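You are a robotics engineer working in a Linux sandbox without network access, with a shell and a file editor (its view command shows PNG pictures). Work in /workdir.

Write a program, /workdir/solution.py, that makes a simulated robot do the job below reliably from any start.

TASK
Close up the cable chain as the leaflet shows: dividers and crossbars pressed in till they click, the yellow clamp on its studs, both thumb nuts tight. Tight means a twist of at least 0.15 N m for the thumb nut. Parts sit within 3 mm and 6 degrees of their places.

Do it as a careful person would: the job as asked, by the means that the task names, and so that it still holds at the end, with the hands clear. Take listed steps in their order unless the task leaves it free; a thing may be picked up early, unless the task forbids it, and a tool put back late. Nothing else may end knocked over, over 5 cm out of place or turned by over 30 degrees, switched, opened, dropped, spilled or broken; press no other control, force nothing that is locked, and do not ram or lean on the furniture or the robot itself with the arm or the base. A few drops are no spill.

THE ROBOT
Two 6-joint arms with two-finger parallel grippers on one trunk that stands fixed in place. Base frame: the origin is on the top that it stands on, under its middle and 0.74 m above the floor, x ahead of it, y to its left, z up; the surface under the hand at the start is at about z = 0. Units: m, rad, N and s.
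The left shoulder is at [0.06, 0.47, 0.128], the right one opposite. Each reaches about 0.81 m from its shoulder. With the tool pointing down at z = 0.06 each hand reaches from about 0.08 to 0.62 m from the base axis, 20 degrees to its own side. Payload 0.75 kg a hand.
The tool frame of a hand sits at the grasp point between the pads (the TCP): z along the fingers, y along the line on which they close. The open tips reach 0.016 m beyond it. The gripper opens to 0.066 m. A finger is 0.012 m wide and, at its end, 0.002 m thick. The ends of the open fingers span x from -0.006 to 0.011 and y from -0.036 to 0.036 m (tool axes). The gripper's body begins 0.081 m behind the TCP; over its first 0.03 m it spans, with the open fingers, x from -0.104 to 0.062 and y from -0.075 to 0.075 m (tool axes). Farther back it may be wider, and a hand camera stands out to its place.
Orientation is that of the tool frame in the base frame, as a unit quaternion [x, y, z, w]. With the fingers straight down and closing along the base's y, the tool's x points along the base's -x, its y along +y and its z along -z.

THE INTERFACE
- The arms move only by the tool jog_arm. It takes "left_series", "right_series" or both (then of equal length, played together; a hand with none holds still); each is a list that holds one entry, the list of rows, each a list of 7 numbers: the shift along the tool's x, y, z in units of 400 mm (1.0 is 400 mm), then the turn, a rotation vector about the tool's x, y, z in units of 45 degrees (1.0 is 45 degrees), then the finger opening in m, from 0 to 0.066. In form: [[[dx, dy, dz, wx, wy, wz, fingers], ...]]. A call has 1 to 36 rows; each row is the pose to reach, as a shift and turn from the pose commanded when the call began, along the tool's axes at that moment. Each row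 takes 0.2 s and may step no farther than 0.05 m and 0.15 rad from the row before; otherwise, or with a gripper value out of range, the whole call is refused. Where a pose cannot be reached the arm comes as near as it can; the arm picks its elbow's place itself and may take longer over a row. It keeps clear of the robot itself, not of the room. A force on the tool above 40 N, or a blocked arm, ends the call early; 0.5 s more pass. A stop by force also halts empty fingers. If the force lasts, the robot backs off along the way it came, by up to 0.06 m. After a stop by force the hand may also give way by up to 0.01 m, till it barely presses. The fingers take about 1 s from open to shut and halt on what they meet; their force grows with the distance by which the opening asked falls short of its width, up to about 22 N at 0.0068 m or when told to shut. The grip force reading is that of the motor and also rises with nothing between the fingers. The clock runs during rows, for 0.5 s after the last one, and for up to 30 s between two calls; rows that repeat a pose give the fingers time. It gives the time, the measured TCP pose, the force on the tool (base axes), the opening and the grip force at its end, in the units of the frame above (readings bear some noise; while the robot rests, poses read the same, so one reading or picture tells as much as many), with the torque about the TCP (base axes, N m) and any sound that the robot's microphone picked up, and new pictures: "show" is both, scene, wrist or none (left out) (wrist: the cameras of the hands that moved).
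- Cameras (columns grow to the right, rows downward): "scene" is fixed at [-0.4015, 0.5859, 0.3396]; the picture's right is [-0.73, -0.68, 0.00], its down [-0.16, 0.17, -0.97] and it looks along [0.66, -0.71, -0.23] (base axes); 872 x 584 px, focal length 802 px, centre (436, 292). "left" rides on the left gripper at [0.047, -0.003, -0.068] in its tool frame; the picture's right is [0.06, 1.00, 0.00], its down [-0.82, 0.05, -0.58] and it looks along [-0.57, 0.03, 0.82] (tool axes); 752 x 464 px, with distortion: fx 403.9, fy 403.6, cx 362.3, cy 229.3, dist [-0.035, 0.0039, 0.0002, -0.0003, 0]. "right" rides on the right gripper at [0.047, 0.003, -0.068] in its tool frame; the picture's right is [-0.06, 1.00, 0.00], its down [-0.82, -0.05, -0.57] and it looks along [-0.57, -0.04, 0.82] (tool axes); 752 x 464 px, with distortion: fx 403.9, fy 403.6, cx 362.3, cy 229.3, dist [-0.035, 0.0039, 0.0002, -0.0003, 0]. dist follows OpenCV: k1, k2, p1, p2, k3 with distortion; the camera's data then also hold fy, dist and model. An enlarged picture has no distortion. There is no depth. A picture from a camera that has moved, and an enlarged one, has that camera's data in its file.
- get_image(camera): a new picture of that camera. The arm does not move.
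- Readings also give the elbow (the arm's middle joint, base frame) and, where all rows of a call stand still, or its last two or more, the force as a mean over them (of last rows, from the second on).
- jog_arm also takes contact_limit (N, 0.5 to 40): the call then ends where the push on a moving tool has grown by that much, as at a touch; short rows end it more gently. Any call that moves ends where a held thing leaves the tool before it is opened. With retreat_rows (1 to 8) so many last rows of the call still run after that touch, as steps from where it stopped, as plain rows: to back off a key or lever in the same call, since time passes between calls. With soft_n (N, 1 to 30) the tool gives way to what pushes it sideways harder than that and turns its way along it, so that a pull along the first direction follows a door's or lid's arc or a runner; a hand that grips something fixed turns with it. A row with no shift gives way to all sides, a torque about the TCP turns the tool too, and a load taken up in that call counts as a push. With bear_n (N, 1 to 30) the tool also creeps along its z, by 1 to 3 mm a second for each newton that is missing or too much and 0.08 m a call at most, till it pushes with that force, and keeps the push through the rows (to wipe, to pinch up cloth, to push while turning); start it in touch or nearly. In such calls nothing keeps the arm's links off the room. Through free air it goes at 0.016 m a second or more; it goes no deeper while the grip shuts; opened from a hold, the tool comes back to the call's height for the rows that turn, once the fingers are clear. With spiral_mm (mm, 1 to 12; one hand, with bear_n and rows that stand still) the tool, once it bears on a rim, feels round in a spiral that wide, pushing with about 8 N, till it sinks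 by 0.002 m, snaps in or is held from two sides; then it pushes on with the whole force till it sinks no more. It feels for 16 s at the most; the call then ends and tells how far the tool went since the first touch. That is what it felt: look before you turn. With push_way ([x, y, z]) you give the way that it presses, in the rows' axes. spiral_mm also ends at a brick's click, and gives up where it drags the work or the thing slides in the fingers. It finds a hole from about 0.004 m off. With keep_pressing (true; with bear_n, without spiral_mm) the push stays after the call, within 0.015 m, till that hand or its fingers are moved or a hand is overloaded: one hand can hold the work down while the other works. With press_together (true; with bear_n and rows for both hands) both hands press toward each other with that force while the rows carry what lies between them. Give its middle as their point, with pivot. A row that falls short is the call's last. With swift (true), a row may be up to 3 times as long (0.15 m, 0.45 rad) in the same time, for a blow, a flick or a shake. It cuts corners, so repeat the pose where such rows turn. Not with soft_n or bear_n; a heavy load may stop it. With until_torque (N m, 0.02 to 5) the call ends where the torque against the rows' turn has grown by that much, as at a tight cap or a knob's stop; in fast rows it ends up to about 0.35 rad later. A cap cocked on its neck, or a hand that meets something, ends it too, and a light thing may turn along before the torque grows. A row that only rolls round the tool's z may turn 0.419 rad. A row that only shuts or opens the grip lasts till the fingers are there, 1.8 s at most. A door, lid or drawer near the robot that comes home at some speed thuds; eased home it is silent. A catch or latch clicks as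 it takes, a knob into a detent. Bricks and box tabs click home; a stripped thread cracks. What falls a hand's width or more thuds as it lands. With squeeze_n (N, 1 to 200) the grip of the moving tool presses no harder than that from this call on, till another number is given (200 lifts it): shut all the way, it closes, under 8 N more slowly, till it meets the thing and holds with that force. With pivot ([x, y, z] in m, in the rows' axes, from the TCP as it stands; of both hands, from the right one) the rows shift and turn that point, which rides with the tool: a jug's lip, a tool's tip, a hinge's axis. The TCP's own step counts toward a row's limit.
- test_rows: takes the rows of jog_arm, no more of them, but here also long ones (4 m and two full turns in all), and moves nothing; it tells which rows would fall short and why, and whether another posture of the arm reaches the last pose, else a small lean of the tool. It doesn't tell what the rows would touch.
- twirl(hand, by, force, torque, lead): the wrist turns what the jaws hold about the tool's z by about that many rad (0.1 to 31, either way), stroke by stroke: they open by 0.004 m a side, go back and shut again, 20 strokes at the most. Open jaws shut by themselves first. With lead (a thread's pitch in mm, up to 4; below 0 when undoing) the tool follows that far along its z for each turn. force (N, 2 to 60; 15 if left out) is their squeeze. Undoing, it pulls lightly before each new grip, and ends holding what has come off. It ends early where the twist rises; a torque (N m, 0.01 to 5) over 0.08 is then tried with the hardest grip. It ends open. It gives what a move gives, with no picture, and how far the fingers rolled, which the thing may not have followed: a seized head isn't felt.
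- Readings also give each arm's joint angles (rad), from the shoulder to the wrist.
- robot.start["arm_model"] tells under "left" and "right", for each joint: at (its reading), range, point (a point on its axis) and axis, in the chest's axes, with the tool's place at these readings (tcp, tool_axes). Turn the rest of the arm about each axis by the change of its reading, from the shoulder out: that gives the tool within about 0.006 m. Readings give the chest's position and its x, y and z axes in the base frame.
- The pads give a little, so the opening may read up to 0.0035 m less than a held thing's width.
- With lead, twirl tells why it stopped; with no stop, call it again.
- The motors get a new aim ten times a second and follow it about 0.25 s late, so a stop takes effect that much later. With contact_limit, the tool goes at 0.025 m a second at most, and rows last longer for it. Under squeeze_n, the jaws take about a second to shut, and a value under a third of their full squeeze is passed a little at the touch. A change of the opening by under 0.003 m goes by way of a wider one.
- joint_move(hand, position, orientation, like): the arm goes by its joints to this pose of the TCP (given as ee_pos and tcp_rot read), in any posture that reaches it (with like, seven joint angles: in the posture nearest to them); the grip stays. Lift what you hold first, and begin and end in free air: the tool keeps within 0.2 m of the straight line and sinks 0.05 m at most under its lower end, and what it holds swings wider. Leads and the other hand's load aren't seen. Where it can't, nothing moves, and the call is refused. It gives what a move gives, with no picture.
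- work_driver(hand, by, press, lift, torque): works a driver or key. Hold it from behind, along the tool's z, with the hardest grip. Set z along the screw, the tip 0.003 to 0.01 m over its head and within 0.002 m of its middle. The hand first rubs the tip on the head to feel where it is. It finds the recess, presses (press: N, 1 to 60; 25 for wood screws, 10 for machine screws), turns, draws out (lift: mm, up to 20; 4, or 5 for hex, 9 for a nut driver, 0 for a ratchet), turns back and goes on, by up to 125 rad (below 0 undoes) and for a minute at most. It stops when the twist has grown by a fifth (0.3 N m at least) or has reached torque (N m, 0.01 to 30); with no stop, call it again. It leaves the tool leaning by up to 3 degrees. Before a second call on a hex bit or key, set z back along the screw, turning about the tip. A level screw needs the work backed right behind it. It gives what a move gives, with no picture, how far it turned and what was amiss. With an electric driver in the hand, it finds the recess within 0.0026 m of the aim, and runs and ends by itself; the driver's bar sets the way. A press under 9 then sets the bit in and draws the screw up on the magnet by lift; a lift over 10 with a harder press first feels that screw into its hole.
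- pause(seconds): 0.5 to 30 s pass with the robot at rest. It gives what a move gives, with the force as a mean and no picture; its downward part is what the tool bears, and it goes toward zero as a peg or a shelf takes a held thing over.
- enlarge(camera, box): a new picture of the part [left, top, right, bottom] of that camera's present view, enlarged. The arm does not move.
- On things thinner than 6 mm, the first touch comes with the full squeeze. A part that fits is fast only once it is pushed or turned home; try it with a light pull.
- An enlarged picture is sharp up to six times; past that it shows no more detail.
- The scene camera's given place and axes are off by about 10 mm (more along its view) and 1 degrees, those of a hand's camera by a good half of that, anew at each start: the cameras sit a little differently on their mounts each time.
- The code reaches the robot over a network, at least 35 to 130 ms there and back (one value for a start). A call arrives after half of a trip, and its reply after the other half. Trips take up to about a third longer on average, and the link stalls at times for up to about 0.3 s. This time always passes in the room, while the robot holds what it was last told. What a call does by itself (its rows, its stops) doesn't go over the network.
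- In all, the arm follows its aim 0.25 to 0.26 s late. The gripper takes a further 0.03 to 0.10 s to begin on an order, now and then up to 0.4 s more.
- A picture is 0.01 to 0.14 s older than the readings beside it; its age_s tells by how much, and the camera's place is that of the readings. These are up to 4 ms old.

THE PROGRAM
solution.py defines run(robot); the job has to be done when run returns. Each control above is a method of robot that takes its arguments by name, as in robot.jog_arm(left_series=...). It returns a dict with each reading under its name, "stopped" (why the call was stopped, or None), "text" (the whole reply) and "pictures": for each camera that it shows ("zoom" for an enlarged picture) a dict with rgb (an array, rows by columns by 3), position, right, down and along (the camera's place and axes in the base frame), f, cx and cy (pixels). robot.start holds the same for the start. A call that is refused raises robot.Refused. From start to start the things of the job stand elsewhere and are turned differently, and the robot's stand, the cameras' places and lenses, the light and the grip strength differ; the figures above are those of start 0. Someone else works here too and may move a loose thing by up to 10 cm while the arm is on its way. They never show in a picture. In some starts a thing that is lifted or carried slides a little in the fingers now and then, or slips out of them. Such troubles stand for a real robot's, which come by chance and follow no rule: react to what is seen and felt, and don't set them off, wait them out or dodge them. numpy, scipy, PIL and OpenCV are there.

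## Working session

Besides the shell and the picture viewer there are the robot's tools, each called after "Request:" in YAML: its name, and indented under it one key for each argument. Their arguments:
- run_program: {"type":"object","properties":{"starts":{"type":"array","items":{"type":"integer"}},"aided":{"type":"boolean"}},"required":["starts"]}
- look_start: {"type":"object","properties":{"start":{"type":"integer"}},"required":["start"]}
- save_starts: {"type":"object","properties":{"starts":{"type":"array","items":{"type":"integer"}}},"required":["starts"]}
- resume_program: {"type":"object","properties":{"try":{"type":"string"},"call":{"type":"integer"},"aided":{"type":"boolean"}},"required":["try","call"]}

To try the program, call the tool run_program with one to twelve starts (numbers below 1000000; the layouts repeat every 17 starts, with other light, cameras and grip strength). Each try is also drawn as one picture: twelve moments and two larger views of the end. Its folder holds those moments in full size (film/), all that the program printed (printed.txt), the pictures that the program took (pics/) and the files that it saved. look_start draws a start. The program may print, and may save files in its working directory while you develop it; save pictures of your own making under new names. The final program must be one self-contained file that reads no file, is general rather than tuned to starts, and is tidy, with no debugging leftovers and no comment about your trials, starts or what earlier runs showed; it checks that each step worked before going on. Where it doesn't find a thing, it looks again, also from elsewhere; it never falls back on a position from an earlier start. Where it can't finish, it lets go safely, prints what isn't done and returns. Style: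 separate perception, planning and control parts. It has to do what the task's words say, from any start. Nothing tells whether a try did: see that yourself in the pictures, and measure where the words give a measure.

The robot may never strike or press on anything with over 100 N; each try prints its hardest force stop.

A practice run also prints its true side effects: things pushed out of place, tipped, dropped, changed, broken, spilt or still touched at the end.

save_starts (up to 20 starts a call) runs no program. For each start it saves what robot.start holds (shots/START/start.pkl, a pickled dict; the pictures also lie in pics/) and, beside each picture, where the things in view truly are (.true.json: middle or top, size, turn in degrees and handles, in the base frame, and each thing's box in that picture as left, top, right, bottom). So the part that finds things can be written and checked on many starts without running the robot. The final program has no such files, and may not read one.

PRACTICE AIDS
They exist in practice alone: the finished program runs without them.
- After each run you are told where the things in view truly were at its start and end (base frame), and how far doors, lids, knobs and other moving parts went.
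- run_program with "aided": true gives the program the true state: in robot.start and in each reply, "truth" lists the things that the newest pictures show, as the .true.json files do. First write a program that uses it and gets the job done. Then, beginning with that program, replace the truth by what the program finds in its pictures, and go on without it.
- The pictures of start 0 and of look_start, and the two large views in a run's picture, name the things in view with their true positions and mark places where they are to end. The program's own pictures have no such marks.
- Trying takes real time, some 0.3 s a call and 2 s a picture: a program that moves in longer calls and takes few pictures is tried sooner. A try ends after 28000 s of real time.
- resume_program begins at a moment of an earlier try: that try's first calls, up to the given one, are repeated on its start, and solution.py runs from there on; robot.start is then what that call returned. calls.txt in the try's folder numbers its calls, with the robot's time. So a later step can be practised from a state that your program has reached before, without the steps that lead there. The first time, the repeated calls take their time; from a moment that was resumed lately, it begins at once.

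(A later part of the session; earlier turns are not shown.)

```bash
cd /workdir; sed -n 620,1180p solution.py
```

```text
    An arm's errors are six joint offsets, the give of shoulder and elbow under their load, and
    a small displacement of the hand on the wrist.
    """

    ARM_DOUBT = np.r_[[0.035] * 6, 0.015, 0.015, [1.2 * MM] * 3, [0.006] * 3]
    STATION_DOUBT = np.array([0.03, 0.03, 0.002, 0.003, 0.003, 0.1])
    DRIFT = np.r_[[0.001] * 6, 0, 0, [0.3 * MM] * 3, [0.0005] * 3]
    SLOT = {'left': slice(6, 20), 'right': slice(20, 34)}

    def __init__(self, kinematics):
        self.kinematics = kinematics
        self.state = np.zeros(34)
        self.doubt = np.diag(np.r_[self.STATION_DOUBT, self.ARM_DOUBT, self.ARM_DOUBT] ** 2)
        self.first_guess = np.eye(4)
        self.last_joints = {}

    @property
    def station(self):
        return self.first_guess @ pose(self.state[:3], self.state[3:6])

    def hand(self, side, joints):
        """Where the hand truly is at these joint readings, and how that depends on the state."""
        errors, arm = self.state[self.SLOT[side]], self.kinematics[side]
        load = -arm.forward(joints)[1][2, 1:3]
        tool, jacobian = arm.forward(joints + errors[:6] + np.r_[0, errors[6:8] * load, 0, 0, 0])
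        change = np.zeros((6, len(self.state)))
        change[:, self.SLOT[side]] = np.c_[jacobian, jacobian[:, 1:3] * load,
                                           np.kron(np.eye(2), tool[:3, :3])]
        return tool @ pose(errors[8:11], errors[11:]), change

    def joints(self, side, hand, near):
        """The joint readings at which the hand truly has this pose."""
        arm, joints = self.kinematics[side], near
        for _ in range(3):
            error = inverse(self.hand(side, joints)[0]) @ arm.forward(joints)[0]
            joints = arm.solve(hand @ error, joints)
        return joints

    def _expect(self, side, joints):
        """The station's pose in the hand's frame, and how that changes with the state."""
        hand, change = self.hand(side, joints)
        station = self.station
        at_station = change[:3] + np.cross(change[3:].T, (station - hand)[:3, 3]).T
        change = -np.vstack([station[:3, :3].T @ at_station, station[:3, :3].T @ change[3:]])
        change[:, :6] = np.eye(6)
        return inverse(hand) @ station, change

    def sighting_doubt(self, side, joints):
        """A generous covariance for where the station will be seen from the hand."""
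        change, doubt = self._expect(side, joints)[1], self.doubt.copy()
        doubt[self.SLOT[side], self.SLOT[side]] += np.diag(self.DRIFT ** 2)
        return 16 * change @ doubt @ change.T

    def learn(self, side, joints, seen, doubt):
        """Take in the station's pose as seen from the hand, with that sighting's covariance."""
        travel = np.abs(joints - self.last_joints.get(side, joints)).max()
        self.last_joints[side] = joints
        slot = self.SLOT[side]
        self.doubt[slot, slot] += np.diag(self.DRIFT ** 2) * min(0.1 + 2 * travel, 1.0)
        before = self.state.copy()
        for _ in range(3):
            expected, change = self._expect(side, joints)
            miss = twist_of(inverse(expected) @ seen) + change @ (self.state - before)
            gain = self.doubt @ change.T @ np.linalg.inv(change @ self.doubt @ change.T + doubt)
            self.state = before + gain @ miss
        self.doubt = self.doubt - gain @ change @ self.doubt


class Ear:
    """The sounds of parts that snap in or pop out again."""

    def __init__(self):
        self.sounds, self.mark = [], 0

    def listen(self, reply):
        self.sounds += re.findall('snap|pop', reply.get('heard') or '')

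    def await_click(self):
        self.mark = len(self.sounds)

    @property
    def has_clicked(self):
        """Whether the awaited click has come, with no part popping out after it."""
        return self.sounds[self.mark:][-1:] == ['snap']

    @property
    def snapped_in(self):
        return self.sounds.count('snap') - self.sounds.count('pop')


# ======================================================================================
# Perception: the hand cameras, and finding things by their colours
# ======================================================================================

# A colour's warmth, greenness and lightness, taken from its logarithm and counted from the
# table's, hardly depend on light and camera. A tone is a range for each of the three.
TONE_AXES = np.array([[1, 0, -1], [-0.5, 1, -0.5], LUMINANCE]).T
TONES = {
    'table': ((-0.12, 0.1), (-0.05, 0.08), (-0.7, 0.4)),
    'grey': ((-0.05, 0.12), (-0.22, -0.06), (0.05, 1.0)),
    'dark': ((-0.06, 0.14), (-0.22, -0.06), (-1.6, -0.12)),
    'yellow': ((0.3, 3.0), (0.02, 1.0), (-0.9, 1.0)),
    'orange': ((0.52, 3.0), (-0.33, 0.02), (-1.0, 0.4)),
    'red': ((0.6, 3.0), (-1.5, -0.35), (-1.4, 0.3)),
    'green': ((-1.0, -0.15), (0.2, 1.0), (-1.0, 0.4)),
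    'blue': ((-2.0, -0.45), (-0.4, 0.05), (-1.2, 0.3)),
}

# A chart is a view of the table from straight above, with rows along x and columns along y.
CELL = 2.5 * MM
CHART = np.stack(np.meshgrid(np.arange(-0.5, 0.7, CELL), np.arange(-0.7, 0.7, CELL),
                             indexing='ij'), -1)


def has_tone(colours, tone, margin=0.0):
    low, high = np.transpose(TONES[tone])
    return cv2.inRange(colours, low - margin, high + margin) > 0


class Pattern:
    """How a thing looks from above: rectangles (mm) that should or should not have a tone.

    Each patch is a tone, a weight and its rectangles. A perfect match scores 1.
    """

    def __init__(self, height, yaws, patches):
        self.height, self.yaws, self.patches = height * MM, yaws, patches
        self.tones = {tone for tone, _, _ in patches}
        farthest = max(np.hypot(*np.abs(area).max(1)) for _, _, areas in patches for area in areas)
        self.radius = int(np.ceil(farthest * MM / CELL))

    def stencils(self, yaw):
        steps = np.arange(-self.radius, self.radius + 1) * CELL / MM
        x, y = np.moveaxis(np.stack(np.meshgrid(steps, steps, indexing='ij'), -1)
                           @ turn(z=yaw)[:2, :2], -1, 0)
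        stencils = {tone: np.zeros(x.shape, np.float32) for tone in self.tones}
        for tone, weight, areas in self.patches:
            inside = np.any([(x >= xs[0]) & (x <= xs[1]) & (y >= ys[0]) & (y <= ys[1])
                             for xs, ys in areas], 0)
            stencils[tone] += weight * inside / inside.sum()
        return stencils

    def search(self, charts, least, most=8):
        """Scores and poses on the table of the best matches in charts of each tone."""
        rows, columns = np.nonzero(np.any([chart != 0 for chart in charts.values()], 0))
        if not len(rows):
            return []
        window = np.s_[rows.min():rows.max() + 1, columns.min():columns.max() + 1]
        scores = np.array([sum(cv2.filter2D(charts[tone][window], -1, stencil,
                                            borderType=cv2.BORDER_CONSTANT)
                               for tone, stencil in self.stencils(yaw).items())
                           for yaw in self.yaws])
        best, places, matches = scores.max(0), CHART[window], []
        while best.max() > least and len(matches) < most:
            cell = np.unravel_index(best.argmax(), best.shape)
            placed = shift(*places[cell]) @ turn(z=self.yaws[scores[:, cell[0], cell[1]].argmax()])
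            matches.append((best[cell], placed))
            offsets = np.abs((places - places[cell]) @ placed[:2, :2])
            best[np.all(offsets < (0.018, self.radius * CELL), -1)] = -1
        return matches


def blob_pattern(tone, width, length, height):
    """The pattern of a plain rectangle that stands out from what is around it."""
    x, y, yaws = width / 2, length / 2, range(-90, 90, 10) if width != length else [0]
    rim = [((s * (x + 9) - 3, s * (x + 9) + 3), (-y, y)) for s in (-1, 1)]
    ends = [((-x, x), (s * (y + 9) - 4, s * (y + 9) + 4)) for s in (-1, 1)]
    return Pattern(height, yaws, [(tone, 0.65, [((2 - x, x - 2), (2 - y, y - 2))]),
                                  (tone, -0.25, rim), (tone, -0.1, ends)])


HOSES = (('blue', -34), ('green', 0), ('red', 34))
STATION_PATTERN = Pattern(20, range(-30, 31, 2), [
    *((tone, 0.2, [(around(x, 12), (-250, 200))]) for tone, x in HOSES),
    *((tone, -0.07, [(around(x, 12), y) for y in ((-310, -255), (205, 260))]) for tone, x in HOSES),
    ('yellow', 0.19, [(around(x, 12), y) for _, x in HOSES for y in ((-272, -252), (202, 222))])])
LEAFLET_PATTERN = Pattern(0, range(-20, 21, 2), [
    ('table', 0.35, [((-20, -2), (-210, 210))]), ('table', -0.45, [((2, 40), (-208, 208))]),
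    ('table', 0.2, [((0, 60), y) for y in ((-240, -213), (213, 240))])])


ORIENTATIONS = Rotation.random(2500, random_state=0).as_matrix()
BEARINGS = np.array([turn(z=yaw)[:2, 0] for yaw in range(0, 360, 20)])
BLURRED_RIM = 0.004


def poses_filling(rays, model):
    """Poses in the camera frame at which a model's outline about fills a bundle of rays.

    There is one for each orientation, and those that fill it best come first.
    """
    sight = unit(rays.mean(0))
    across = np.linalg.svd(sight[None])[2][1:]
    ways = BEARINGS @ across
    extents = (rays @ ways.T / (rays @ sight)[:, None]).max(0) + BLURRED_RIM
    reaches = (ways @ ORIENTATIONS @ model.corners.T).max(2)
    terms = np.c_[-BEARINGS, extents]
    places = reaches @ np.linalg.pinv(terms).T
    misfits = np.linalg.norm(reaches - places @ terms.T, axis=1) / places[:, 2]
    for k in np.argsort(misfits):
        placed = shift(*places[k] @ np.vstack([across, sight]))
        placed[:3, :3] = ORIENTATIONS[k]
        yield placed


class Eye:
    """A hand's camera. `mount` is the hand's pose in the camera frame."""

    def __init__(self, arm):
        self.arm = arm
        stated = Picture(arm.robot.start['pictures'][arm.side]).stated
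        self.mount = inverse(stated) @ arm.kinematics.forward(arm.joints)[0]

    def shoot(self):
        side = self.arm.side
        return View(self, Picture(self.arm.robot.get_image(camera=side)['pictures'][side]))

    def find_mount(self, views):
        """Measure the mount by the outline of the fingers. Tells whether they were recognised."""
        offsets = np.vstack([np.zeros(3), np.eye(3), -np.eye(3)]) * 7 * MM
        best = max((fit_edges(view.picture, fingers_model(view.gap), self.mount,
                              [8 * MM] * 3 + [0.006] * 3, reaches=(30, 12, 5, 3), spacing=3,
                              ground=self.mount @ shift(z=0.2) @ turn(x=180),
                              start=shift(*offset) @ self.mount)
                    for view in views for offset in offsets), key=lambda fit: fit.count)
        if best.support > 0.5:
            self.mount = best.placed
        return best.support > 0.5


class View:
    """A hand camera's picture. Its poses are in the station's frame as that is known by now.

    `known` is a list of the things known to be there, as pairs of model and pose.
    """

    def __init__(self, eye, picture):
        self.eye, self.picture = eye, picture
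        self.joints, self.gap = eye.arm.joints, eye.arm.gap

    @property
    def hand(self):
        return self.eye.arm.hand_at(self.joints)

    @property
    def ground(self):
        """The station's pose in the camera frame."""
        return self.eye.mount @ inverse(self.hand)

    def before_camera(self, known):
        ground = self.ground
        return ([(fingers_model(self.gap), self.eye.mount)]
                + [(model, ground @ placed) for model, placed in known])

    def fit(self, model, guess, slack, known, start=None, **options):
        """Fit a model to the picture, beginning at `start` or else at the guess."""
        ground = self.ground
        fit = fit_edges(self.picture, model, ground @ guess, slack, self.before_camera(known),
                        None if model is STATION else ground,
                        start=None if start is None else ground @ start, **options)
        return Fit(inverse(ground) @ fit.placed, fit.support, fit.count, fit.doubt)


class Tones:
    """The tones seen in a view, beside those to be expected from what is known."""

    STEP = 2.0

    def __init__(self, view, known):
        picture, self.ground = view.picture, view.ground
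        shape = (int(picture.height / self.STEP), int(picture.width / self.STEP))
        self.lens = np.eye(3)
        self.lens[:2] = np.c_[np.diag(picture.focal), picture.centre] / self.STEP
        rays = np.stack([*np.indices(shape)[::-1], np.ones(shape)], -1) @ np.linalg.inv(self.lens).T
        self.rays, hits = rays, Hits(rays.reshape(-1, 3), view.before_camera(known), self.ground)
        descent = rays @ self.ground[:3, 2]
        self.heights = inverse(self.ground)[2, 3] + descent * hits.depth.reshape(shape)
        mottled = np.isin(hits.material, (MATERIAL['paper'], MATERIAL['unknown']))
        blind = (((hits.thing == 0) | mottled).reshape(shape)
                 | (descent > -0.42 * np.linalg.norm(rays, axis=-1)))
        self.clear = cv2.dilate(blind.astype(np.uint8), np.ones((5, 5))) == 0
        colours = picture.colours(picture.project(rays))
        seen = np.log(colours + 12) @ TONE_AXES
        bare = seen[self.clear & (hits.thing == -1).reshape(shape)]
        table = PALETTE[MATERIAL['table']] @ TONE_AXES
        self.expected = (hits.expected() @ TONE_AXES - table).reshape(seen.shape)
        for spread in ((0.9, 0.11, 1.2), (0.15, 0.05, 0.6), (0.08, 0.04, 0.4)):
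            alike = bare[np.all(np.abs(bare - table) < spread, 1)]
            table = np.median(alike, 0) if len(alike) > 50 else table
        self.seen = seen - table
        self._restore_hues(colours)

    def _restore_hues(self, colours):
        """Overexposure bleaches grey and yellow things; the blue in them tells which is which."""
        redder = self.seen @ np.linalg.inv(TONE_AXES)[:, 0] > 0.2
        clipped, bluish = colours > 250, colours[..., 2] > 215
        bleached = clipped[..., 1:].any(-1) & (clipped[..., 0] | redder)
        for tone, pixels in (('grey', bleached & bluish), ('yellow', bleached & ~bluish)):
            self.seen[pixels, :2] = np.mean(TONES[tone][:2], 1)

    def unexplained(self, tone):
        """The pixels that show a tone although nothing known there has it."""
        explained = has_tone(self.expected, tone, 0.06) & (self.heights > 0.5 * MM)
        return self.clear & has_tone(self.seen, tone) & ~explained

    def blobs(self, tone):
        """The rays through each of the largest patches of unexplained pixels."""
        mask = self.unexplained(tone).astype(np.uint8)
        mask = cv2.morphologyEx(mask, cv2.MORPH_OPEN, np.ones((3, 3)))
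        labels = cv2.connectedComponents(cv2.dilate(mask, np.ones((7, 7))))[1] * mask
        sizes = np.bincount(labels[labels > 0])
        return [self.rays[labels == label] for label in np.argsort(-sizes)[:3] if sizes[label] > 50]

    def chart(self, tone, height):
        """Where a tone shows at a height: 1 if nothing known explains it, -1 where it is plainly
        absent, and 0 where that cannot be told."""
        absent = self.clear & ~has_tone(self.seen, tone) & (self.heights < 0.012)
        votes = 1.0 * self.unexplained(tone) - absent
        cells = np.array([[0, CELL, CHART[0, 0, 0]], [CELL, 0, CHART[0, 0, 1]],
                          [0, 0, height], [0, 0, 1]])
        return cv2.warpPerspective(
            votes.astype(np.float32), self.lens @ self.ground[:3] @ cells, CHART.shape[1::-1],
            flags=cv2.INTER_LINEAR | cv2.WARP_INVERSE_MAP)

    def charts(self, pattern):
        return {tone: self.chart(tone, pattern.height) for tone in pattern.tones}


# ======================================================================================
# Perception: what lies where on the bench
# ======================================================================================

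class Kind:
    """A kind of loose part. Sizes are given in mm, angles in degrees.

    spans     how wide it is between the fingers along each of its axes
    symmetry  a turn about its z after which it looks the same
    rests     the ways in which it lies, each its pose over a level surface and its pattern, if any
    holds     places for the fingertips in its frame with the hand's heading, the best one first
    tilted    more holds, each with a lean of the hand, for a part that has fallen over
    flank     where along and how deep a long part is held to hand it over and so turn it upright
    touch     the height over its seat at which it first touches; at `engaged` it has gone in
    radius    how far from its middle it has to fit
    slack     how far from where it was last seen it is looked for
    """

    def __init__(self, name, model, spans, symmetry, rests, holds, touch, engaged, radius, slack,
                 tilted=(), flank=None):
        self.name, self.model, self.symmetry = name, model, symmetry
        self.rests, self.holds, self.tilted, self.flank = rests, holds, tilted, flank
        (self.tone,) = rests[0][1].tones
        self.spans, self.radius = np.multiply(spans, MM), radius * MM
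        self.touch, self.engaged = touch * MM, engaged * MM
        self.slack = np.r_[np.multiply(slack[:3], MM), np.radians(slack[3:])]

    def width(self, grip):
        """How wide the part is between the fingers when it has this pose in the hand."""
        return self.spans[np.argmax(np.abs(grip[1, :3]))]

    def alike(self, a, b, distance, angle):
        """Whether two poses of such a part differ by less than a distance and an angle."""
        between = inverse(a) @ b
        yaw = wrap(heading(between), self.symmetry) * (self.symmetry > 90)
        return np.linalg.norm(between[:3, 3]) < distance and np.hypot(yaw, tilt(between)) < angle


DIVIDERS = Kind(
    'divider', DIVIDER, spans=(26, 4, 44), symmetry=180,
    rests=[*((shift(0, s * 2 * MM, 2 * MM) @ turn(x=s * 90), blob_pattern('orange', 26, 40, 4))
             for s in (1, -1)),
           *((shift(z=13 * MM) @ turn(x=s * 90) @ turn(z=90), None) for s in (1, -1))],
    holds=[(0, 0, 2, 0)],
    tilted=[(0, 1.7, 8, 90, 52), (0, 1, 8, 90, 35), (0, 0, 8, 90, 70), (0, -1.3, 3, 90, 90),
            *((s * 3, 0, z, 0, s * lean)
              for z, lean in ((7, 50), (3, 90), (-4, 130)) for s in (1, -1))],
    touch=7, engaged=4, radius=7, slack=(2, 3, 1.2, 3, 3, 5))
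CROSSBARS = Kind(
    'crossbar', CROSSBAR, spans=(21.8, 114, 7.4), symmetry=180,
    rests=[(shift(z=4 * MM), blob_pattern('grey', 22, 110, 11)),
           (shift(z=11 * MM) @ turn(y=90), blob_pattern('grey', 10, 104, 16))],
    holds=[(0, 24, -5, -90), *((0, y, -3, -90) for y in (6, 40, -40))], flank=(34, -3),
    touch=7.8, engaged=3, radius=53, slack=(10, 10, 6, 6, 6, 10))
CLAMPS = Kind(
    'clamp', CLAMP, spans=(24, 144, 18), symmetry=180,
    rests=[(shift(z=z * MM) @ turn(y=roll), blob_pattern('yellow', width, 144, z + 6))
           for roll, width, z in ((0, 24, 9), (180, 24, 9), (90, 18, 12), (-90, 18, 12))],
    holds=[(0, y, -3, 90) for y in (-28, -8, -44)], flank=(49, -3),
    touch=32, engaged=28.5, radius=58, slack=(10, 10, 3, 2, 2, 10))
NUTS = Kind(
    'thumb nut', NUT, spans=(23.3, 23.3, 16), symmetry=15,
    rests=[(shift(z=8 * MM), blob_pattern('dark', 23, 23, 12)),
           *((shift(0, s * 2.5 * MM, 12 * MM) @ turn(x=s * 90), blob_pattern('dark', 23, 14, 16))
             for s in (1, -1)),
           (shift(z=8 * MM) @ turn(x=180), blob_pattern('yellow', 17, 17, 15))],
    holds=[(-2.5, 0, z, 0) for z in (-2, 2)],
    tilted=[(-3, 0, 0, 0, 48), (-4, 0, 2.5, 0, 90), (1.6, 0, 4.2, 0, -138), (0, 0, 6, 0, 180)],
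    touch=14, engaged=10.5, radius=3, slack=(10, 10, 3, 3, 3, 30))

FALLEN_SLACK = np.r_[[7 * MM] * 3, np.radians([10] * 3)]
CLICKING = (DIVIDERS, CROSSBARS)
MOST_LETDOWNS = 3

# Where the parts belong, in the order of the leaflet's steps.
SEATS = {
    DIVIDERS: [shift(x * MM, y * MM, 0.023) @ turn(z=90) for x, y in SLOTS],
    CROSSBARS: [shift(0, y * MM, 0.050) @ turn(z=90) for y in OPEN_LINKS],
    CLAMPS: [shift(0, STUDS[0][1] * MM, 0.025) @ turn(z=90)],
    NUTS: [shift(x * MM, y * MM, 0.042) for x, y in STUDS],
}
# Fixed pieces of the station that look like loose parts: a closed link, the clamp's lower half.
LOOKALIKES = {CROSSBARS: [(0, CLOSED_LINK * MM, 0.05)], CLAMPS: [(0, STUDS[0][1] * MM, 0.005)]}
RACK_SEATS = [shift(RACK_X * MM, y * MM, 0.026) for y in RACK_PLACES]
LEVELS = (0.0, 0.011, 0.024, 0.054)    # table, rack, hoses and chain walls
STRAYS = [np.eye(4), shift(x=0.006), shift(x=-0.006), shift(y=0.006), shift(y=-0.006),
          shift(z=0.008)]


class Part:
    """A part with its pose, and the hand's poses at which it could not be taken.

    A part is `stuck` if it sits in the mouth of a seat but pressing has not brought it home, and
    `astray` if it has been lost and found again, so that it may lie upside down.
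    """

    def __init__(self, kind, placed, astray=False):
        self.kind, self.placed, self.astray = kind, placed, astray
        self.failed_holds, self.stuck = [], False

    @property
    def corners(self):
        return carry(self.placed, self.kind.model.corners)

    @property
    def top(self):
        return self.corners[:, 2].max()

    @property
    def bottom(self):
        return self.corners[:, 2].min()

    @property
    def slack(self):
        return self.kind.slack if tilt(self.placed) < 30 else FALLEN_SLACK


class Bench:
    """What is known about the things on the bench, in the station's frame."""

    def __init__(self, calibration):
        self.calibration = calibration
        self.loose, self.fitted = [], []
        self.leaflet = None
        self.losses, self.unsought = {kind: [] for kind in SEATS}, set(SEATS)
        self.failed_lifts = []

    def of(self, kind):
        return [part for part in self.loose if part.kind is kind]

    def movable(self, kind):
        """The loose parts of a kind, but for one that has stayed behind at lift after lift."""
        return [part for part in self.of(kind) if MOST_LETDOWNS > sum(
            np.linalg.norm(place - part.placed[:3, 3]) < 4 * MM for place in self.failed_lifts)]

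    def known(self, without=()):
        """All known things as pairs of model and pose."""
        things = [(STATION, np.eye(4)), (BAR_RESTS, np.eye(4)),
                  (ROBOT, inverse(self.calibration.station))]
        things += [(LEAFLET, self.leaflet)] if self.leaflet is not None else []
        return things + [(part.kind.model, part.placed) for part in self.loose + self.fitted
                         if part not in without]

    def missing(self, kind):
        return len(SEATS[kind]) - sum(part.kind is kind for part in self.loose + self.fitted)

    def lose(self, part, place):
        """Note that a part has gone missing about a place."""
        if part in self.loose:
            self.loose.remove(part)
        self.losses[part.kind].append(place)
        self.unsought.add(part.kind)

    def within_reach(self, point):
        point = carry(self.calibration.station, point)
        return any(np.linalg.norm(point - arm.points[1]) < 0.7
                   for arm in self.calibration.kinematics.values())

    def _fit_station(self, view, others, reaches, start=None, slack=(0.05,) * 3 + (0.15,) * 3):
        others = self.known()[1:] + others
        return view.fit(STATION, np.eye(4), slack, others, start, reaches=reaches)

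    def _learn(self, view, fit):
        trusted = fit.support > 0.55 and fit.count > 120
        if trusted:
            self.calibration.learn(view.eye.arm.side, view.joints,
                                   inverse(view.hand) @ fit.placed, 4 * fit.doubt)
        return trusted

    def sight(self, view, others=()):
        """Improve the calibration with a view of the station. Tells whether it was recognised."""
        doubt = self.calibration.sighting_doubt(view.eye.arm.side, view.joints)
        return any(self._learn(view, self._fit_station(view, list(others), reaches, slack=slack))
                   for reaches, slack in (((12, 5, 3), doubt), ((30, 14, 6, 3), 4 * doubt)))

    def find_station(self, views):
        """Find the station in the views of one hand that is not calibrated yet."""
        matches = [(score, placed, view) for view in views for score, placed
                   in STATION_PATTERN.search(Tones(view, []).charts(STATION_PATTERN), 0.12, 1)]
        matches.sort(key=lambda match: -match[0])
        fits = [(self._fit_station(view, [], (24, 12, 6, 3), placed @ shift(y=slip * MM)), view)
                for _, placed, view in matches[:2] for slip in (0, -PITCH, PITCH)]
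        if not fits:
            return False
        fit, best = max(fits, key=lambda pair: pair[0].merit)
        if not self.calibration.last_joints:
            level = shift(*fit.placed[:2, 3]) @ turn(z=heading(fit.placed))
            self.calibration.first_guess, fit.placed = level, inverse(level) @ fit.placed
        if not self._learn(best, fit):
            return False
        for _, _, view in matches:
            if view is not best:
                self.sight(view)
        return True

    def find_leaflet(self, views):
        """The leaflet stands behind the chain, where the bare table is seen to end."""
        charts = np.array([Tones(view, self.known()).chart('table', 0) for view in views])
        bare = np.where(charts.max(0) > 0.5, 1, charts.min(0))
        bare[(CHART[..., 0] < 0.065) | (CHART[..., 0] > 0.25)] = 0
        for _, placed in LEAFLET_PATTERN.search({'table': bare}, 0.3, 1):
            self.leaflet = placed

    def fit(self, view, part, starts=(np.eye(4),), reaches=(10, 5, 3), slack=None, least=0.5):
        """The best fit of a part about where it is thought to be, or None if it is not there.

        `starts` are changes of its pose to begin from, tried until one fits well.
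        """
        fits = []
        for start in starts:
            fits.append(view.fit(part.kind.model, part.placed @ start,
                                 part.slack if slack is None else slack, self.known([part]),
                                 reaches=reaches, spacing=2.5))
            if fits[-1].support > 0.78 and fits[-1].count > 40:
                break
        return max((fit for fit in fits if fit.support > least and fit.count > 15), default=None,
                   key=lambda fit: fit.support + 0.06 * (fit is fits[0]))

    def find_again(self, view, part, reaches):
        """Bring a part's pose up to date. If it is not there any more, look for it in the view."""
        fit = self.fit(view, part, STRAYS, reaches)
        if fit is None:
            self.lose(part, part.placed[:3, 3])
            self.discover([view], part.kind, anyhow=True)
            raise Mishap(f'a {part.kind.name} is not where it was')
        part.placed = fit.placed

    def _sighted(self, kind, placed, views):
        """The surest fit among some views of such a part at rest, with its view, or None."""
        fits = [(fit, view) for view in views if (fit := self.fit(view, Part(kind, placed)))
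                and self._room(kind.model, fit.placed) < 0.01]
        return min(fits, key=lambda pair: np.trace(pair[0].doubt[:3, :3]) / pair[0].support ** 4,
                   default=None)
```

```bash
cd /workdir; sed -n 1180,1760p solution.py
```

```text
                   default=None)

    def _is_new(self, kind, placed, view):
        """Whether a sighting is neither a fixed or fitted part, nor in line with a known loose
        one, nor at a place where nothing was found time after time."""
        place = placed[:3, 3]
        if sum(np.linalg.norm(lost - place) < 0.016 for lost in self.losses[kind]) >= MOST_LETDOWNS:
            return False
        line = unit(place - inverse(view.ground)[:3, 3])
        offsets = [np.cross(part.placed[:3, 3] - place, line) for part in self.of(kind)]
        offsets += [part.placed[:3, 3] - place for part in self.fitted if part.kind is kind]
        offsets += [fixed - place for fixed in LOOKALIKES.get(kind, ())]
        return all(np.linalg.norm(offset) > 0.016 for offset in offsets)

    def find_dividers(self, views):
        """Add the dividers that stand in the rack or in the chain."""
        lost = bool(self.losses[DIVIDERS])
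        for placed in RACK_SEATS + SEATS[DIVIDERS] * lost:
            fit, _ = self._sighted(DIVIDERS, placed, views) or (None, None)
            if fit and fit.support > 0.75 * lost:
                seen = fit.placed
                if all(apart(part.placed, seen)[0] > 0.016 for part in self.loose + self.fitted):
                    upright = DIVIDERS.alike(seen, placed, 4 * MM, 8)
                    self.loose.append(Part(DIVIDERS, placed if upright else seen))

    def _sightings(self, views, tones, kind, rest, pattern, level):
        """Fits, with their views, where a pattern suggests a part lying in a way and at a level.

        A faint match, as of a part that is half hidden, has to be borne out by a close fit.
        """
        (tone,) = pattern.tones
        charts = np.array([each.chart(tone, pattern.height + level) for each in tones])
        for score, placed in pattern.search({tone: np.clip(charts.sum(0), -1, 1)}, 0.33):
            near = np.linalg.norm(CHART - placed[:2, 3], axis=-1) < kind.radius + 0.01
            shown = np.maximum(charts[:, near], 0).sum(1)
            clearest = [views[k] for k in np.argsort(-shown)[:3] if shown[k] > 0]
            if self.within_reach(placed[:3, 3]):
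                sighting = self._sighted(kind, shift(z=level) @ placed @ rest, clearest)
                if sighting and (score > 0.55 or sighting[0].support > 0.85 and sighting[0].pinned):
                    yield sighting

    def _room(self, model, placed):
        """How far a thing at this pose would be from the table and from all that is known."""
        points = carry(placed, model.surface)
        return min(clearance(points, self.known(), 0.02), points[:, 2].min())

    def _drawn_out(self, model, placed, eye):
        """A pose moved toward the eye until the thing no longer reaches into what is known."""
        nearer = unit(eye - placed[:3, 3])
        for _ in range(4):
            placed = shift(*nearer * max(0.0, -self._room(model, placed) - MM)) @ placed
        return placed

    def _tumbled(self, view, tones, kind):
        """Fits, with their view, of parts that lie in any way behind patches of their tone."""
        camera = inverse(view.ground)
        for rays in tones.blobs(kind.tone):
            guesses, fits = [], []
            for placed in poses_filling(rays, kind.model):
                if not any(kind.alike(placed, other, NEVER, 22) for other in guesses):
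                    guesses.append(placed)
                if len(guesses) == 36:
                    break
            for placed in camera @ guesses:
                part = Part(kind, self._drawn_out(kind.model, placed, camera[:3, 3]))
                fit = self.fit(view, part, reaches=(14, 7, 3), slack=FALLEN_SLACK, least=0.7)
                if (fit and fit.merit > 25 and fit.pinned
                        and abs(self._room(kind.model, fit.placed)) < 3.5 * MM):
                    fits.append(fit)
            if fits:
                yield max(fits, key=lambda fit: fit.merit), view

    def discover(self, views, kind, anyhow=False):
        """Add the new parts of a kind that the views show standing on the table or in the rack.

        With `anyhow` they may also have fallen over or lie on top of other things.
        """
        if kind is DIVIDERS:
            self.find_dividers(views)
        tones = [Tones(view, self.known()) for view in views]
        sightings = [sighting for rest, pattern in kind.rests
                     if pattern and (anyhow or tilt(rest) < 1)
                     for level in (LEVELS if anyhow else LEVELS[:1])
                     for sighting in self._sightings(views, tones, kind, rest, pattern, level)]
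        if anyhow and not any(fit.support > 0.8 for fit, _ in sightings):
            sightings += self._tumbled(views[-1], tones[-1], kind)
        for fit, view in sorted(sightings, key=lambda sighting: -sighting[0].support):
            credible = fit.support > 0.68 and fit.pinned or tilt(fit.placed) < 30
            if credible and self.missing(kind) > 0 and self._is_new(kind, fit.placed, view):
                flip = turn(y=180 * (kind is CROSSBARS and tilt(fit.placed) > 110))
                self.loose.append(Part(kind, fit.placed @ flip, anyhow))


# ======================================================================================
# Planning: grips, routes and viewpoints
# ======================================================================================

LEAN_COSTS = {0: 0.0, -10: 0.6, 10: 0.7, -20: 1.6, 20: 1.9, -30: 4.0, 30: 4.0}
MARGIN_COSTS = {6 * MM: 0.0, 3 * MM: 1.0, 1 * MM: 2.5}
STEEPEST_LEAN = 56
RELAY_COST = 2.5
DRAG_LENGTH = 0.025
RELEASE_MARGINS = (9 * MM, 6.5 * MM, 4.3 * MM)
TRAVEL_HEIGHT = 0.095
LANE_X = -0.08
NUT_FACET = np.pi / 6
STRAIGHT_ELBOW = 0.25
MEETING_POINT = (0.25, 0.0, 0.2)    # in the base frame

# Points on the gripper's body and camera, with some room to spare.
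BODY = np.vstack([box('unknown', (-108, 66), (-78, 78), (-200, -79)).surface(20 * MM),
                  box('unknown', (25, 75), (-25, 25), (-80, -55)).surface(12 * MM)])


@functools.cache
def hull(opening):
    """Points on the outside of the hand at an opening in m."""
    side = opening / 2 / MM + 32
    fingers = np.vstack([s.surface(3 * MM) for s in fingers_model(opening).solids[::2]])
    carriers = box('unknown', (-28, 22), (-side, side), (-80, -41)).surface(12 * MM)
    return np.vstack([fingers, carriers, BODY])


def downward(x, y, z, yaw, lean=0.0):
    """The hand with its fingertips at a point, leaning about the line on which they close."""
    return shift(x, y, z) @ turn(z=yaw) @ DOWN @ turn(y=lean) @ shift(*-FINGERTIP)


def raised(hand, height):
    """The hand moved up until its fingertips are at least at a height."""
    return shift(z=max(0.0, height - carry(hand, FINGERTIP)[2])) @ hand


def grips_of(kind, tilted):
    """The poses that a part may have in the hand, with their costs, the cheapest first."""
    holds = [(0.9 * rank + cost, (*hold, lean))
             for rank, hold in enumerate(kind.holds) for lean, cost in LEAN_COSTS.items()]
    holds += [(8 + 0.3 * rank, hold) for rank, hold in enumerate(kind.tilted) if tilted]
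    return [(cost, inverse(downward(x * MM, y * MM, z * MM, yaw, lean)))
            for cost, (x, y, z, yaw, lean) in sorted(holds)]


def flank_grips(kind):
    """The same for taking a long part near an end when it lies on its side or upside down."""
    y, z = np.multiply(kind.flank, MM)
    return [(cost, inverse(turn(y=roll) @ downward(0, s * y, z, 90, lean)))
            for lean, cost in LEAN_COSTS.items() for s in (1, -1) for roll in (90, -90, 180)]


def turns_of(kind):
    return [turn(z=angle) for angle in range(0, 360, kind.symmetry)]


def cheapest(options):
    """The option whose first entry is the least."""
    return min(options, key=lambda option: option[0])


def overlap(part, hand):
    """How far below a part's top the lowest corner of the fingertips lies."""
    return part.top - carry(hand, FINGERTIP)[2] + 5 * MM * abs(hand[2, 0])


class Transfer:
    """How an arm is to take a part and where it is to put it.

    `grip` is the part's pose in the hand once it is `turned` into a pose that looks the same.
    """

    def __init__(self, cost, arm, part, grip, turned, margin, goal):
        self.cost, self.arm, self.part, self.grip = cost, arm, part, grip
        self.turned, self.margin, self.goal = turned, margin, goal
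        self.width, self.final = part.kind.width(grip), True

    @property
    def grasp(self):
        return self.part.placed @ self.turned @ inverse(self.grip)


class Planner:
    """Chooses arms, grips and ways by what they cost in reach and in room for the hand."""

    def __init__(self, bench, arms):
        self.bench, self.arms = bench, arms

    @staticmethod
    def strain(arm, hand):
        """What it costs an arm to work at a pose and just above it."""
        if tilt(hand @ DOWN) > STEEPEST_LEAN:
            return NEVER
        cost = 0.0
        for height in (0.025, 0.0):
            joints = arm.posture(shift(z=height) @ hand)
            if joints is None or joints[2] < STRAIGHT_ELBOW:
                return NEVER
            cost = max(cost, 10 * max(0.0, 0.6 - joints[2]) + 5 * max(0.0, abs(joints[5]) - 2.6)
                       + 3 * max(0.0, joints[2] - 2.45))
        return cost

    def crowding(self, hand, opening, without=(), wanted=4 * MM):
        """What it costs that the hand comes close to other things than the given parts.

        The fingertips may land on the table, and on the rests if those parts lie on them.
        """
        points = carry(hand, hull(opening))
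        floor = min((part.bottom for part in without), default=0.0)
        things = [thing for thing in self.bench.known(without)
                  if thing[0] is not BAR_RESTS or floor < BAR_RESTS.high[2] / 2]
        room = clearance(points, things, wanted)
        blocked = room < -1.5 * MM or points[:, 2].min() < min(floor, 0.0) - 3 * MM
        return NEVER if blocked else 3 * (1 - room / wanted) ** 2

    def release_opening(self, hand, part, width):
        """The widest opening that there is room for when a part is let go of."""
        openings = [width + 2 * margin for margin in RELEASE_MARGINS]
        return min(openings, key=lambda opening: self.crowding(hand, opening, [part], 1.5 * MM))

    def _taking(self, arm, grip, part, bound):
        """The cost, turn and finger margin of the best way to take a part with a grip.

        Beside a thin part the fingers have to stay close, to land on what it lies on.
        """
        best = bound, None, None
        for turned in turns_of(part.kind):
            hand = part.placed @ turned @ inverse(grip)
            cost = self.strain(arm, hand) + 0.1 * apart(hand, arm.hand)[1] / 180
            cost += 1.5 * sum(distance < 8 * MM and angle < 8
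                              for distance, angle in (apart(hand, h) for h in part.failed_holds))
            option, thin = best, overlap(part, hand) <= 4.5 * MM
            for margin, narrowness in MARGIN_COSTS.items():
                if cost + narrowness < option[0] and (margin < 4 * MM or not thin):
                    crowding = self.crowding(hand, part.kind.width(grip) + 2 * margin, [part])
                    option = cheapest([option, (cost + narrowness + crowding, turned, margin)])
            if option is not best and not arm.meets_itself(hand):
                best = option
        return best

    def putting(self, arm, grip, kind, places, parts=(), height=0.0):
        """The cost and pose of the best way to bring a part to one of some places with a grip.

        The camera should face the middle of the station, as that is what it steers by.
        """
        best, opening = (NEVER, None), kind.width(grip) + 2 * RELEASE_MARGINS[-1]
        for (rank, place), turned in itertools.product(enumerate(places), turns_of(kind)):
            hand = shift(z=height) @ place @ turned @ inverse(grip)
            cost = 0.3 * rank + 0.15 - 0.15 * unit(hand[:2, 3]) @ hand[:2, 0]
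            if cost < best[0]:
                cost += self.strain(arm, hand)
            if cost < best[0]:
                cost += self.crowding(hand, opening, parts, 2 * MM)
                best = cheapest([best, (cost, place @ turned)])
        return best

    def transfer(self, parts, places, height=0.0, bound=NEVER, tilted=False):
        """The best way for one arm to bring one of the parts to one of the places, or None.

        The part is let go of at `height` above that place.
        """
        best, kind = None, parts[0].kind
        for (grip_cost, grip), arm in itertools.product(grips_of(kind, tilted), self.arms):
            if grip_cost >= bound:
                break
            put_cost, goal = self.putting(arm, grip, kind, places, parts, height)
            for part in parts if goal is not None else ():
                cost = grip_cost + put_cost + apart(part.placed, goal)[0]
                if cost < bound:
                    take_cost, turned, margin = self._taking(arm, grip, part, bound - cost)
                    if turned is not None:
                        bound = cost + take_cost
                        best = Transfer(bound, arm, part, grip, turned, margin, goal)
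        return best

    def spots(self, kind, rest=None):
        """Free places on the rack for a part, upright or lying, those best for both arms first."""
        if rest is None and kind is DIVIDERS:
            places = RACK_SEATS
        else:
            rest = turn(z=90 * (kind is CROSSBARS)) @ (kind.rests[0][0] if rest is None else rest)
            places = [shift(RACK_X * MM, y * MM, RACK_TOP * MM) @ rest for y in range(-88, 89, 44)]
        others = [(part.kind.model, part.placed) for part in self.bench.loose]
        return sorted((place for place in places
                       if clearance(carry(place, kind.model.surface), others, 0.03) > 0.025),
                      key=lambda place: abs((self.bench.calibration.station @ place)[1, 3]))

    def set_aside(self, parts):
        """The best way to put one of the parts on the rack, as upright as can be, or None."""
        kind = parts[0].kind
        for rest in [None, *(rest for rest, _ in kind.rests if 45 < tilt(rest) < 135)]:
            if best := self.transfer(parts, self.spots(kind, rest), tilted=True):
                best.final = False
                return best
        return self.taking_overturned(parts)

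    def taking_overturned(self, parts):
        """The best way to take a long part that does not lie upright, with no goal yet, or None."""
        best, kind = None, parts[0].kind
        for (grip_cost, grip), arm, part in itertools.product(
                flank_grips(kind) if kind.flank else (), self.arms, parts):
            bound = best.cost if best else NEVER
            cost, turned, margin = self._taking(arm, grip, part, bound - grip_cost)
            if turned is not None:
                best = Transfer(grip_cost + cost, arm, part, grip, turned, margin, None)
                best.final = False
        return best

    def handover(self, giver, held, taker, kind):
        """For passing on a part with the pose `held` in the giver's hand: that hand's pose, the
        taker's pose relative to it, and the part's pose in the taker's hand."""
        meeting = inverse(self.bench.calibration.station) @ shift(*MEETING_POINT)
        grip, options = shift(z=-3 * MM) @ grips_of(kind, False)[0][1], []
        between = max((held @ turned @ inverse(grip) for turned in turns_of(kind)),
                      key=lambda between: np.linalg.norm(carry(between, FINGERTIP) - FINGERTIP))
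        roll = tilt(between) / 2 * (-1 if giver.side == 'left' else 1)
        for yaw in (0, 180):
            hand = meeting @ turn(x=roll) @ downward(0, 0, 0, yaw)
            postures = giver.posture(hand), taker.posture(hand @ between)
            if tilt(hand @ between @ DOWN) < 115 and all(j is not None for j in postures):
                options.append((np.abs(postures)[:, 5].max(), hand))
        if not options:
            raise Mishap(f'the {kind.name} cannot be handed over')
        return cheapest(options)[1], between, grip

    def delivery(self, parts, seat):
        """The next transfer on the way to a seat, straight there or to the rack first, or None."""
        kind = parts[0].kind
        height = kind.engaged if kind in (CLAMPS, NUTS) else 0.0
        best = self.transfer(parts, [seat], height)
        for spot in self.spots(kind)[:2]:
            bound = (best.cost if best else NEVER) - RELAY_COST
            onward = bound > 0 and self.transfer([Part(kind, spot)], [seat], height, bound)
            first = onward and self.transfer(parts, [spot], 0.0, bound - onward.cost)
            if first:
                best, first.final = first, False
                best.cost += onward.cost + RELAY_COST
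        return best or self.set_aside(parts)

    def way_out(self, part):
        """The least shift along its length that draws a part from under the foot of an arm."""
        robot = [(ROBOT, inverse(self.bench.calibration.station))]
        points = carry(part.placed, part.kind.model.surface)
        ways = [s * length * MM * part.placed[:3, 1] * (1, 1, 0)
                for length in range(0, 85, 5) for s in (1, -1)]
        return max(ways, key=lambda way: clearance(points + way, robot, 9 * MM))

    def in_the_way(self, kind, seat):
        """Loose parts of other kinds that filling a seat would shut in."""
        others = [part for other in SEATS if other is not kind
                  for part in self.bench.movable(other)]
        return [part for part in others if clearance(
            carry(part.placed, part.kind.model.surface), [(kind.model, seat)], 0.03) < 0.02]

    def touching(self, point, yaws, part, way=np.eye(4)):
        """The arm and pose with which shut fingertips best come down on a point of a part, and
        then go some way with it. None if there are none."""
        best = NEVER, None
        for (lean, cost), yaw, arm in itertools.product(LEAN_COSTS.items(), yaws, self.arms):
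            hand = downward(*point, yaw, lean)
            cost += max(self.strain(arm, hand), self.strain(arm, way @ hand))
            cost += 0.3 * apart(hand, arm.hand)[1] / 180
            if cost < best[0]:
                cost += max(self.crowding(each, 0.0, [part]) for each in (hand, way @ hand))
                best = cheapest([best, (cost, (arm, hand))])
        return best[1]

    def freeing(self, part):
        """For dragging a hemmed-in part into the open: the arm, its pose, and the way to go.
        None if no arm gets at it."""
        points = carry(part.placed, part.kind.model.surface)
        points, others = points[points[:, 2] > part.placed[2, 3]], self.bench.known([part])
        ways = DRAG_LENGTH * np.array([turn(z=yaw)[:3, 0] for yaw in range(0, 360, 30)])
        for way in sorted(ways, key=lambda way: -sum(clearance(points + share * way, others, 0.03)
                                                     for share in (0.3, 0.6, 1.0)))[:3]:
            top = (*part.placed[:2, 3], part.top)
            if touching := self.touching(top, range(0, 360, 45), part, shift(*way)):
                return *touching, shift(*way)
        return None

    def strokes(self, point):
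        """For turning a nut with the fingertips at a point: the arm, its pose at the beginning
        of a stroke, and the longest stroke that keeps the hand clear of the leaflet."""
        def is_free(joints, hand):
            room = clearance(carry(hand, BODY), self.bench.known(), 0.01)
            return joints[2] > STRAIGHT_ELBOW and room > 2 * MM

        hands = [shift(*point) @ turn(z=yaw) @ DOWN @ shift(z=-FINGERTIP[2])
                 for yaw in range(0, 360, 15)]
        options = []
        for arm in self.arms:
            postures = sorted(((joints, hand) for hand in hands
                               if (joints := arm.posture(hand)) is not None),
                              key=lambda posture: posture[0][5])
            for free, span in itertools.groupby(postures, lambda posture: is_free(*posture)):
                span = list(span)
                facets = min((len(span) - 1) // 2, 9)
                if free and facets:
                    joints, hand = span[(len(span) - 1 - 2 * facets) // 2]
                    stroke = facets * NUT_FACET
                    options.append((1 / stroke + max(0.0, 0.6 - joints[2]), arm, hand, stroke))
        if not options:
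            raise Mishap('no arm can turn the nut')
        return cheapest(options)[1:]

    def lookout(self, point, preferred_yaw):
        """An arm and a pose from which its camera looks down on a point, or None."""
        options = []
        for arm, yaw, (lean, cost) in itertools.product(self.arms, range(0, 360, 45),
                                                        ((20, 0.0), (0, 0.5), (-20, 1.5))):
            hand = downward(0, 0, 0, yaw, lean)
            hand = shift(*(point - carry(hand, (-0.035, 0, 0.15)))) @ hand
            cost += self.strain(arm, hand) + abs(wrap(yaw - preferred_yaw)) / 90
            if cost < NEVER and carry(hand, FINGERTIP)[2] > TRAVEL_HEIGHT:
                options.append((cost + self.crowding(hand, WIDE_OPEN, wanted=0.02), arm, hand))
        return next(((arm, hand) for cost, arm, hand in sorted(options, key=lambda each: each[0])
                     if cost < NEVER and not arm.meets_itself(hand)), None)

    @staticmethod
    def drawn_in(arm, hand):
        """The pose itself or, if that is too far, the next one toward the shoulder."""
        inward = unit((arm.shoulder - hand[:3, 3]) * (1, 1, 0))
        for pull in np.arange(0, 0.25, 0.01):
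            joints = arm.posture(shift(*inward * pull) @ hand)
            if joints is not None and joints[2] > STRAIGHT_ELBOW:
                return shift(*inward * pull) @ hand
        raise Mishap(f'{arm.side} arm finds no way')

    def tall_things(self):
        return [thing for thing in self.bench.known() if thing[0] in (ROBOT, LEAFLET)]

    def viewpoint(self, arm, hand, back):
        """A pose drawn back toward the camera's side as far as there is room, for a better view."""
        way = back * unit(hand[:3, 0] * (1, 1, 0))
        hands = [self.drawn_in(arm, shift(*share * way) @ hand) for share in (1, 0.5, 0)]
        return max(hands, key=lambda hand: clearance(carry(hand, BODY), self.tall_things(), 5 * MM))

    def route(self, arm, goal):
        """Poses that lead up, over everything on the bench and down to a goal.

        Where the straight way passes the leaflet or the robot too closely, it takes a lane
        between the two.
        """
        ends = [self.drawn_in(arm, raised(hand, TRAVEL_HEIGHT)) for hand in (arm.hand, goal)]
        tall = self.tall_things()
        wanted = min(clearance(carry(hand, BODY), tall, 0.017) for hand in ends) - 2 * MM
        options = []
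        for by_lane in ((), (0,), (1,), (0, 1)):
            try:
                way = [ends[0], *(self.drawn_in(arm, shift(LANE_X - ends[k][0, 3]) @ ends[k])
                                  for k in by_lane), ends[1]]
            except Mishap:
                continue
            postures = [arm.posture(hand) for hand in way]
            room = min(clearance(carry(arm.hand_at(joints), BODY), tall, 0.02)
                       for a, b in zip(postures, postures[1:]) for joints in arm.line(a, b, 0.03))
            options.append((-room, way))
            if room >= wanted:
                break
        way = [arm.hand, *cheapest(options)[1]]
        return [hand for before, hand in zip(way, way[1:])
                if not any(np.allclose(hand, other, atol=MM) for other in (before, goal))] + [goal]


# ======================================================================================
# Control: moving a soft arm
# ======================================================================================

SHOULDER, WRIST_ROLL = np.eye(6)[[1, 5]]
TRIM_JOINTS = {(0, 4, 5): 1.0, (0, 3, 5): 0.7, (0, 2, 5): 0.3}    # and how finely they move


class Arm:
    """One arm's readings and moves. Its poses are true poses of the hand in the station's frame.

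    Friction holds each joint until its command leads it by more than a band around a neutral
    value; at the shoulder both grow with the hand's reach. `bias` is a running correction to the
    neutral values, and `command` an estimate of the last command.
    """

    NEUTRAL = np.array([0.0, 0.0037, -0.006, 0.0, -0.0006, 0.0])
    BAND = np.array([0.0024, 0.0057, 0.007, 0.002, 0.0033, 0.003])
    NEUTRAL_BY_REACH, BAND_BY_REACH = -0.058 * SHOULDER, 0.029 * SHOULDER
    BIAS_RANGE = np.array([0.01, 0.008, 0.012, 0.02, 0.016, 0.012])
    STIFFNESS = np.array([270.0, 225.0])

    def __init__(self, robot, side, calibration, ear):
        self.robot, self.side, self.calibration, self.ear = robot, side, calibration, ear
        self.kinematics = calibration.kinematics[side]
        self.opening = WIDE_OPEN
        self.bias = np.zeros(6)
        self.stopped = None
        self.read(robot.start)
        self.command = self.joints.copy()

    def read(self, reply):
        """Take over a reply; the joints are blended from the rounded pose and angles in it."""
        self.reply = reply
        angles = np.array(reply[self.side + '_joint angles'])[MOVING_JOINTS]
        tool, jacobian = self.kinematics.forward(angles)
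        read = Rotation.from_quat(reply[self.side + '_tcp_rot']).as_rotvec()
        miss = np.r_[reply[self.side + '_ee_pos'] - tool[:3, 3],
                     rotvec_of(pose(rotvec=read) @ inverse(tool))]
        weighted = jacobian.T * [100, 100, 100, 1, 1, 1]
        self.joints = angles + np.linalg.solve(weighted @ jacobian + np.eye(6), weighted @ miss)
        self.gap = reply[self.side + '_finger_gap']
        self.twist = -np.dot(reply[self.side + '_moment'], tool[:3, 2])
        self.ear.listen(reply)

    def hand_at(self, joints):
        return inverse(self.calibration.station) @ self.calibration.hand(self.side, joints)[0]

    @property
    def hand(self):
        return self.hand_at(self.joints)

    @property
    def fingertips(self):
        return carry(self.hand, FINGERTIP)

    @property
    def shoulder(self):
        return carry(inverse(self.calibration.station), self.kinematics.points[1])

    @property
    def folded(self):
        """Whether the hand is close to the arm's own foot, where the arm hardly gives way."""
        return self.joints[2] > 2.2

    @property
    def lag(self):
        return self.command - self.joints

    @property
    def has_drifted(self):
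        """Whether the estimate of the command has strayed so far that the bias barely covers it."""
        return np.any(np.abs(self.bias) > 0.7 * self.BIAS_RANGE)

    def posture(self, hand):
        """The joint readings at which the hand has this pose, or None if it is out of reach."""
        hand = self.calibration.station @ hand
        joints = self.calibration.joints(self.side, hand, self.kinematics.posture(hand))
        distance, angle = apart(self.calibration.hand(self.side, joints)[0], hand)
        limits = self.kinematics.limits
        inside = np.all((joints > limits[:, 0] + 0.08) & (joints < limits[:, 1] - 0.08))
        return joints if inside and joints[4] > 0.2 and distance < MM and angle < 0.5 else None

    def posture_near(self, hand, joints):
        """The joint readings next to the given ones that bring the hand closest to this pose."""
        return self.calibration.joints(self.side, self.calibration.station @ hand, joints)

    def levers(self, joints):
        """How far the hand sinks with each joint's turn."""
        return -self.kinematics.forward(joints)[1][2]

    def lead_for(self, way=0.0, share=1.0, joints=None):
        """The lead that moves each joint the given way, or that rests it where that is zero."""
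        reach = self.levers(self.joints if joints is None else joints)[1]
        return (self.NEUTRAL + self.NEUTRAL_BY_REACH * reach + self.bias
                + share * np.sign(way) * (self.BAND + self.BAND_BY_REACH * reach))

    def _learn_bias(self, change):
        self.bias = np.clip(self.bias + change, -self.BIAS_RANGE, self.BIAS_RANGE)

    def _rows(self, commands):
        """The commands with more put in between wherever a step is too long for one row."""
        rows, before = [], self.command
        for command in commands:
            distance, angle = apart(*(self.kinematics.forward(c)[0] for c in (before, command)))
            only_rolls = np.abs(command - before)[:5].max() < 1e-9
            count = 1 + int(max(distance / 0.049, angle / (23.5 if only_rolls else 8.4)))
            rows += list(np.linspace(before, command, count + 1)[1:])
            before = command
        return rows

    def _series(self, commands):
        """Joint commands as the rows that the robot takes."""
        back = inverse(self.kinematics.forward(self.command)[0])
        twists = [twist_of(back @ self.kinematics.forward(c)[0]) for c in commands]
        return {self.side + '_series': [[
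            [*(t[:3] / 0.4).tolist(), *(t[3:] / (np.pi / 4)).tolist(), float(self.opening)]
            for t in twists]]}

    def meets_itself(self, hand):
```

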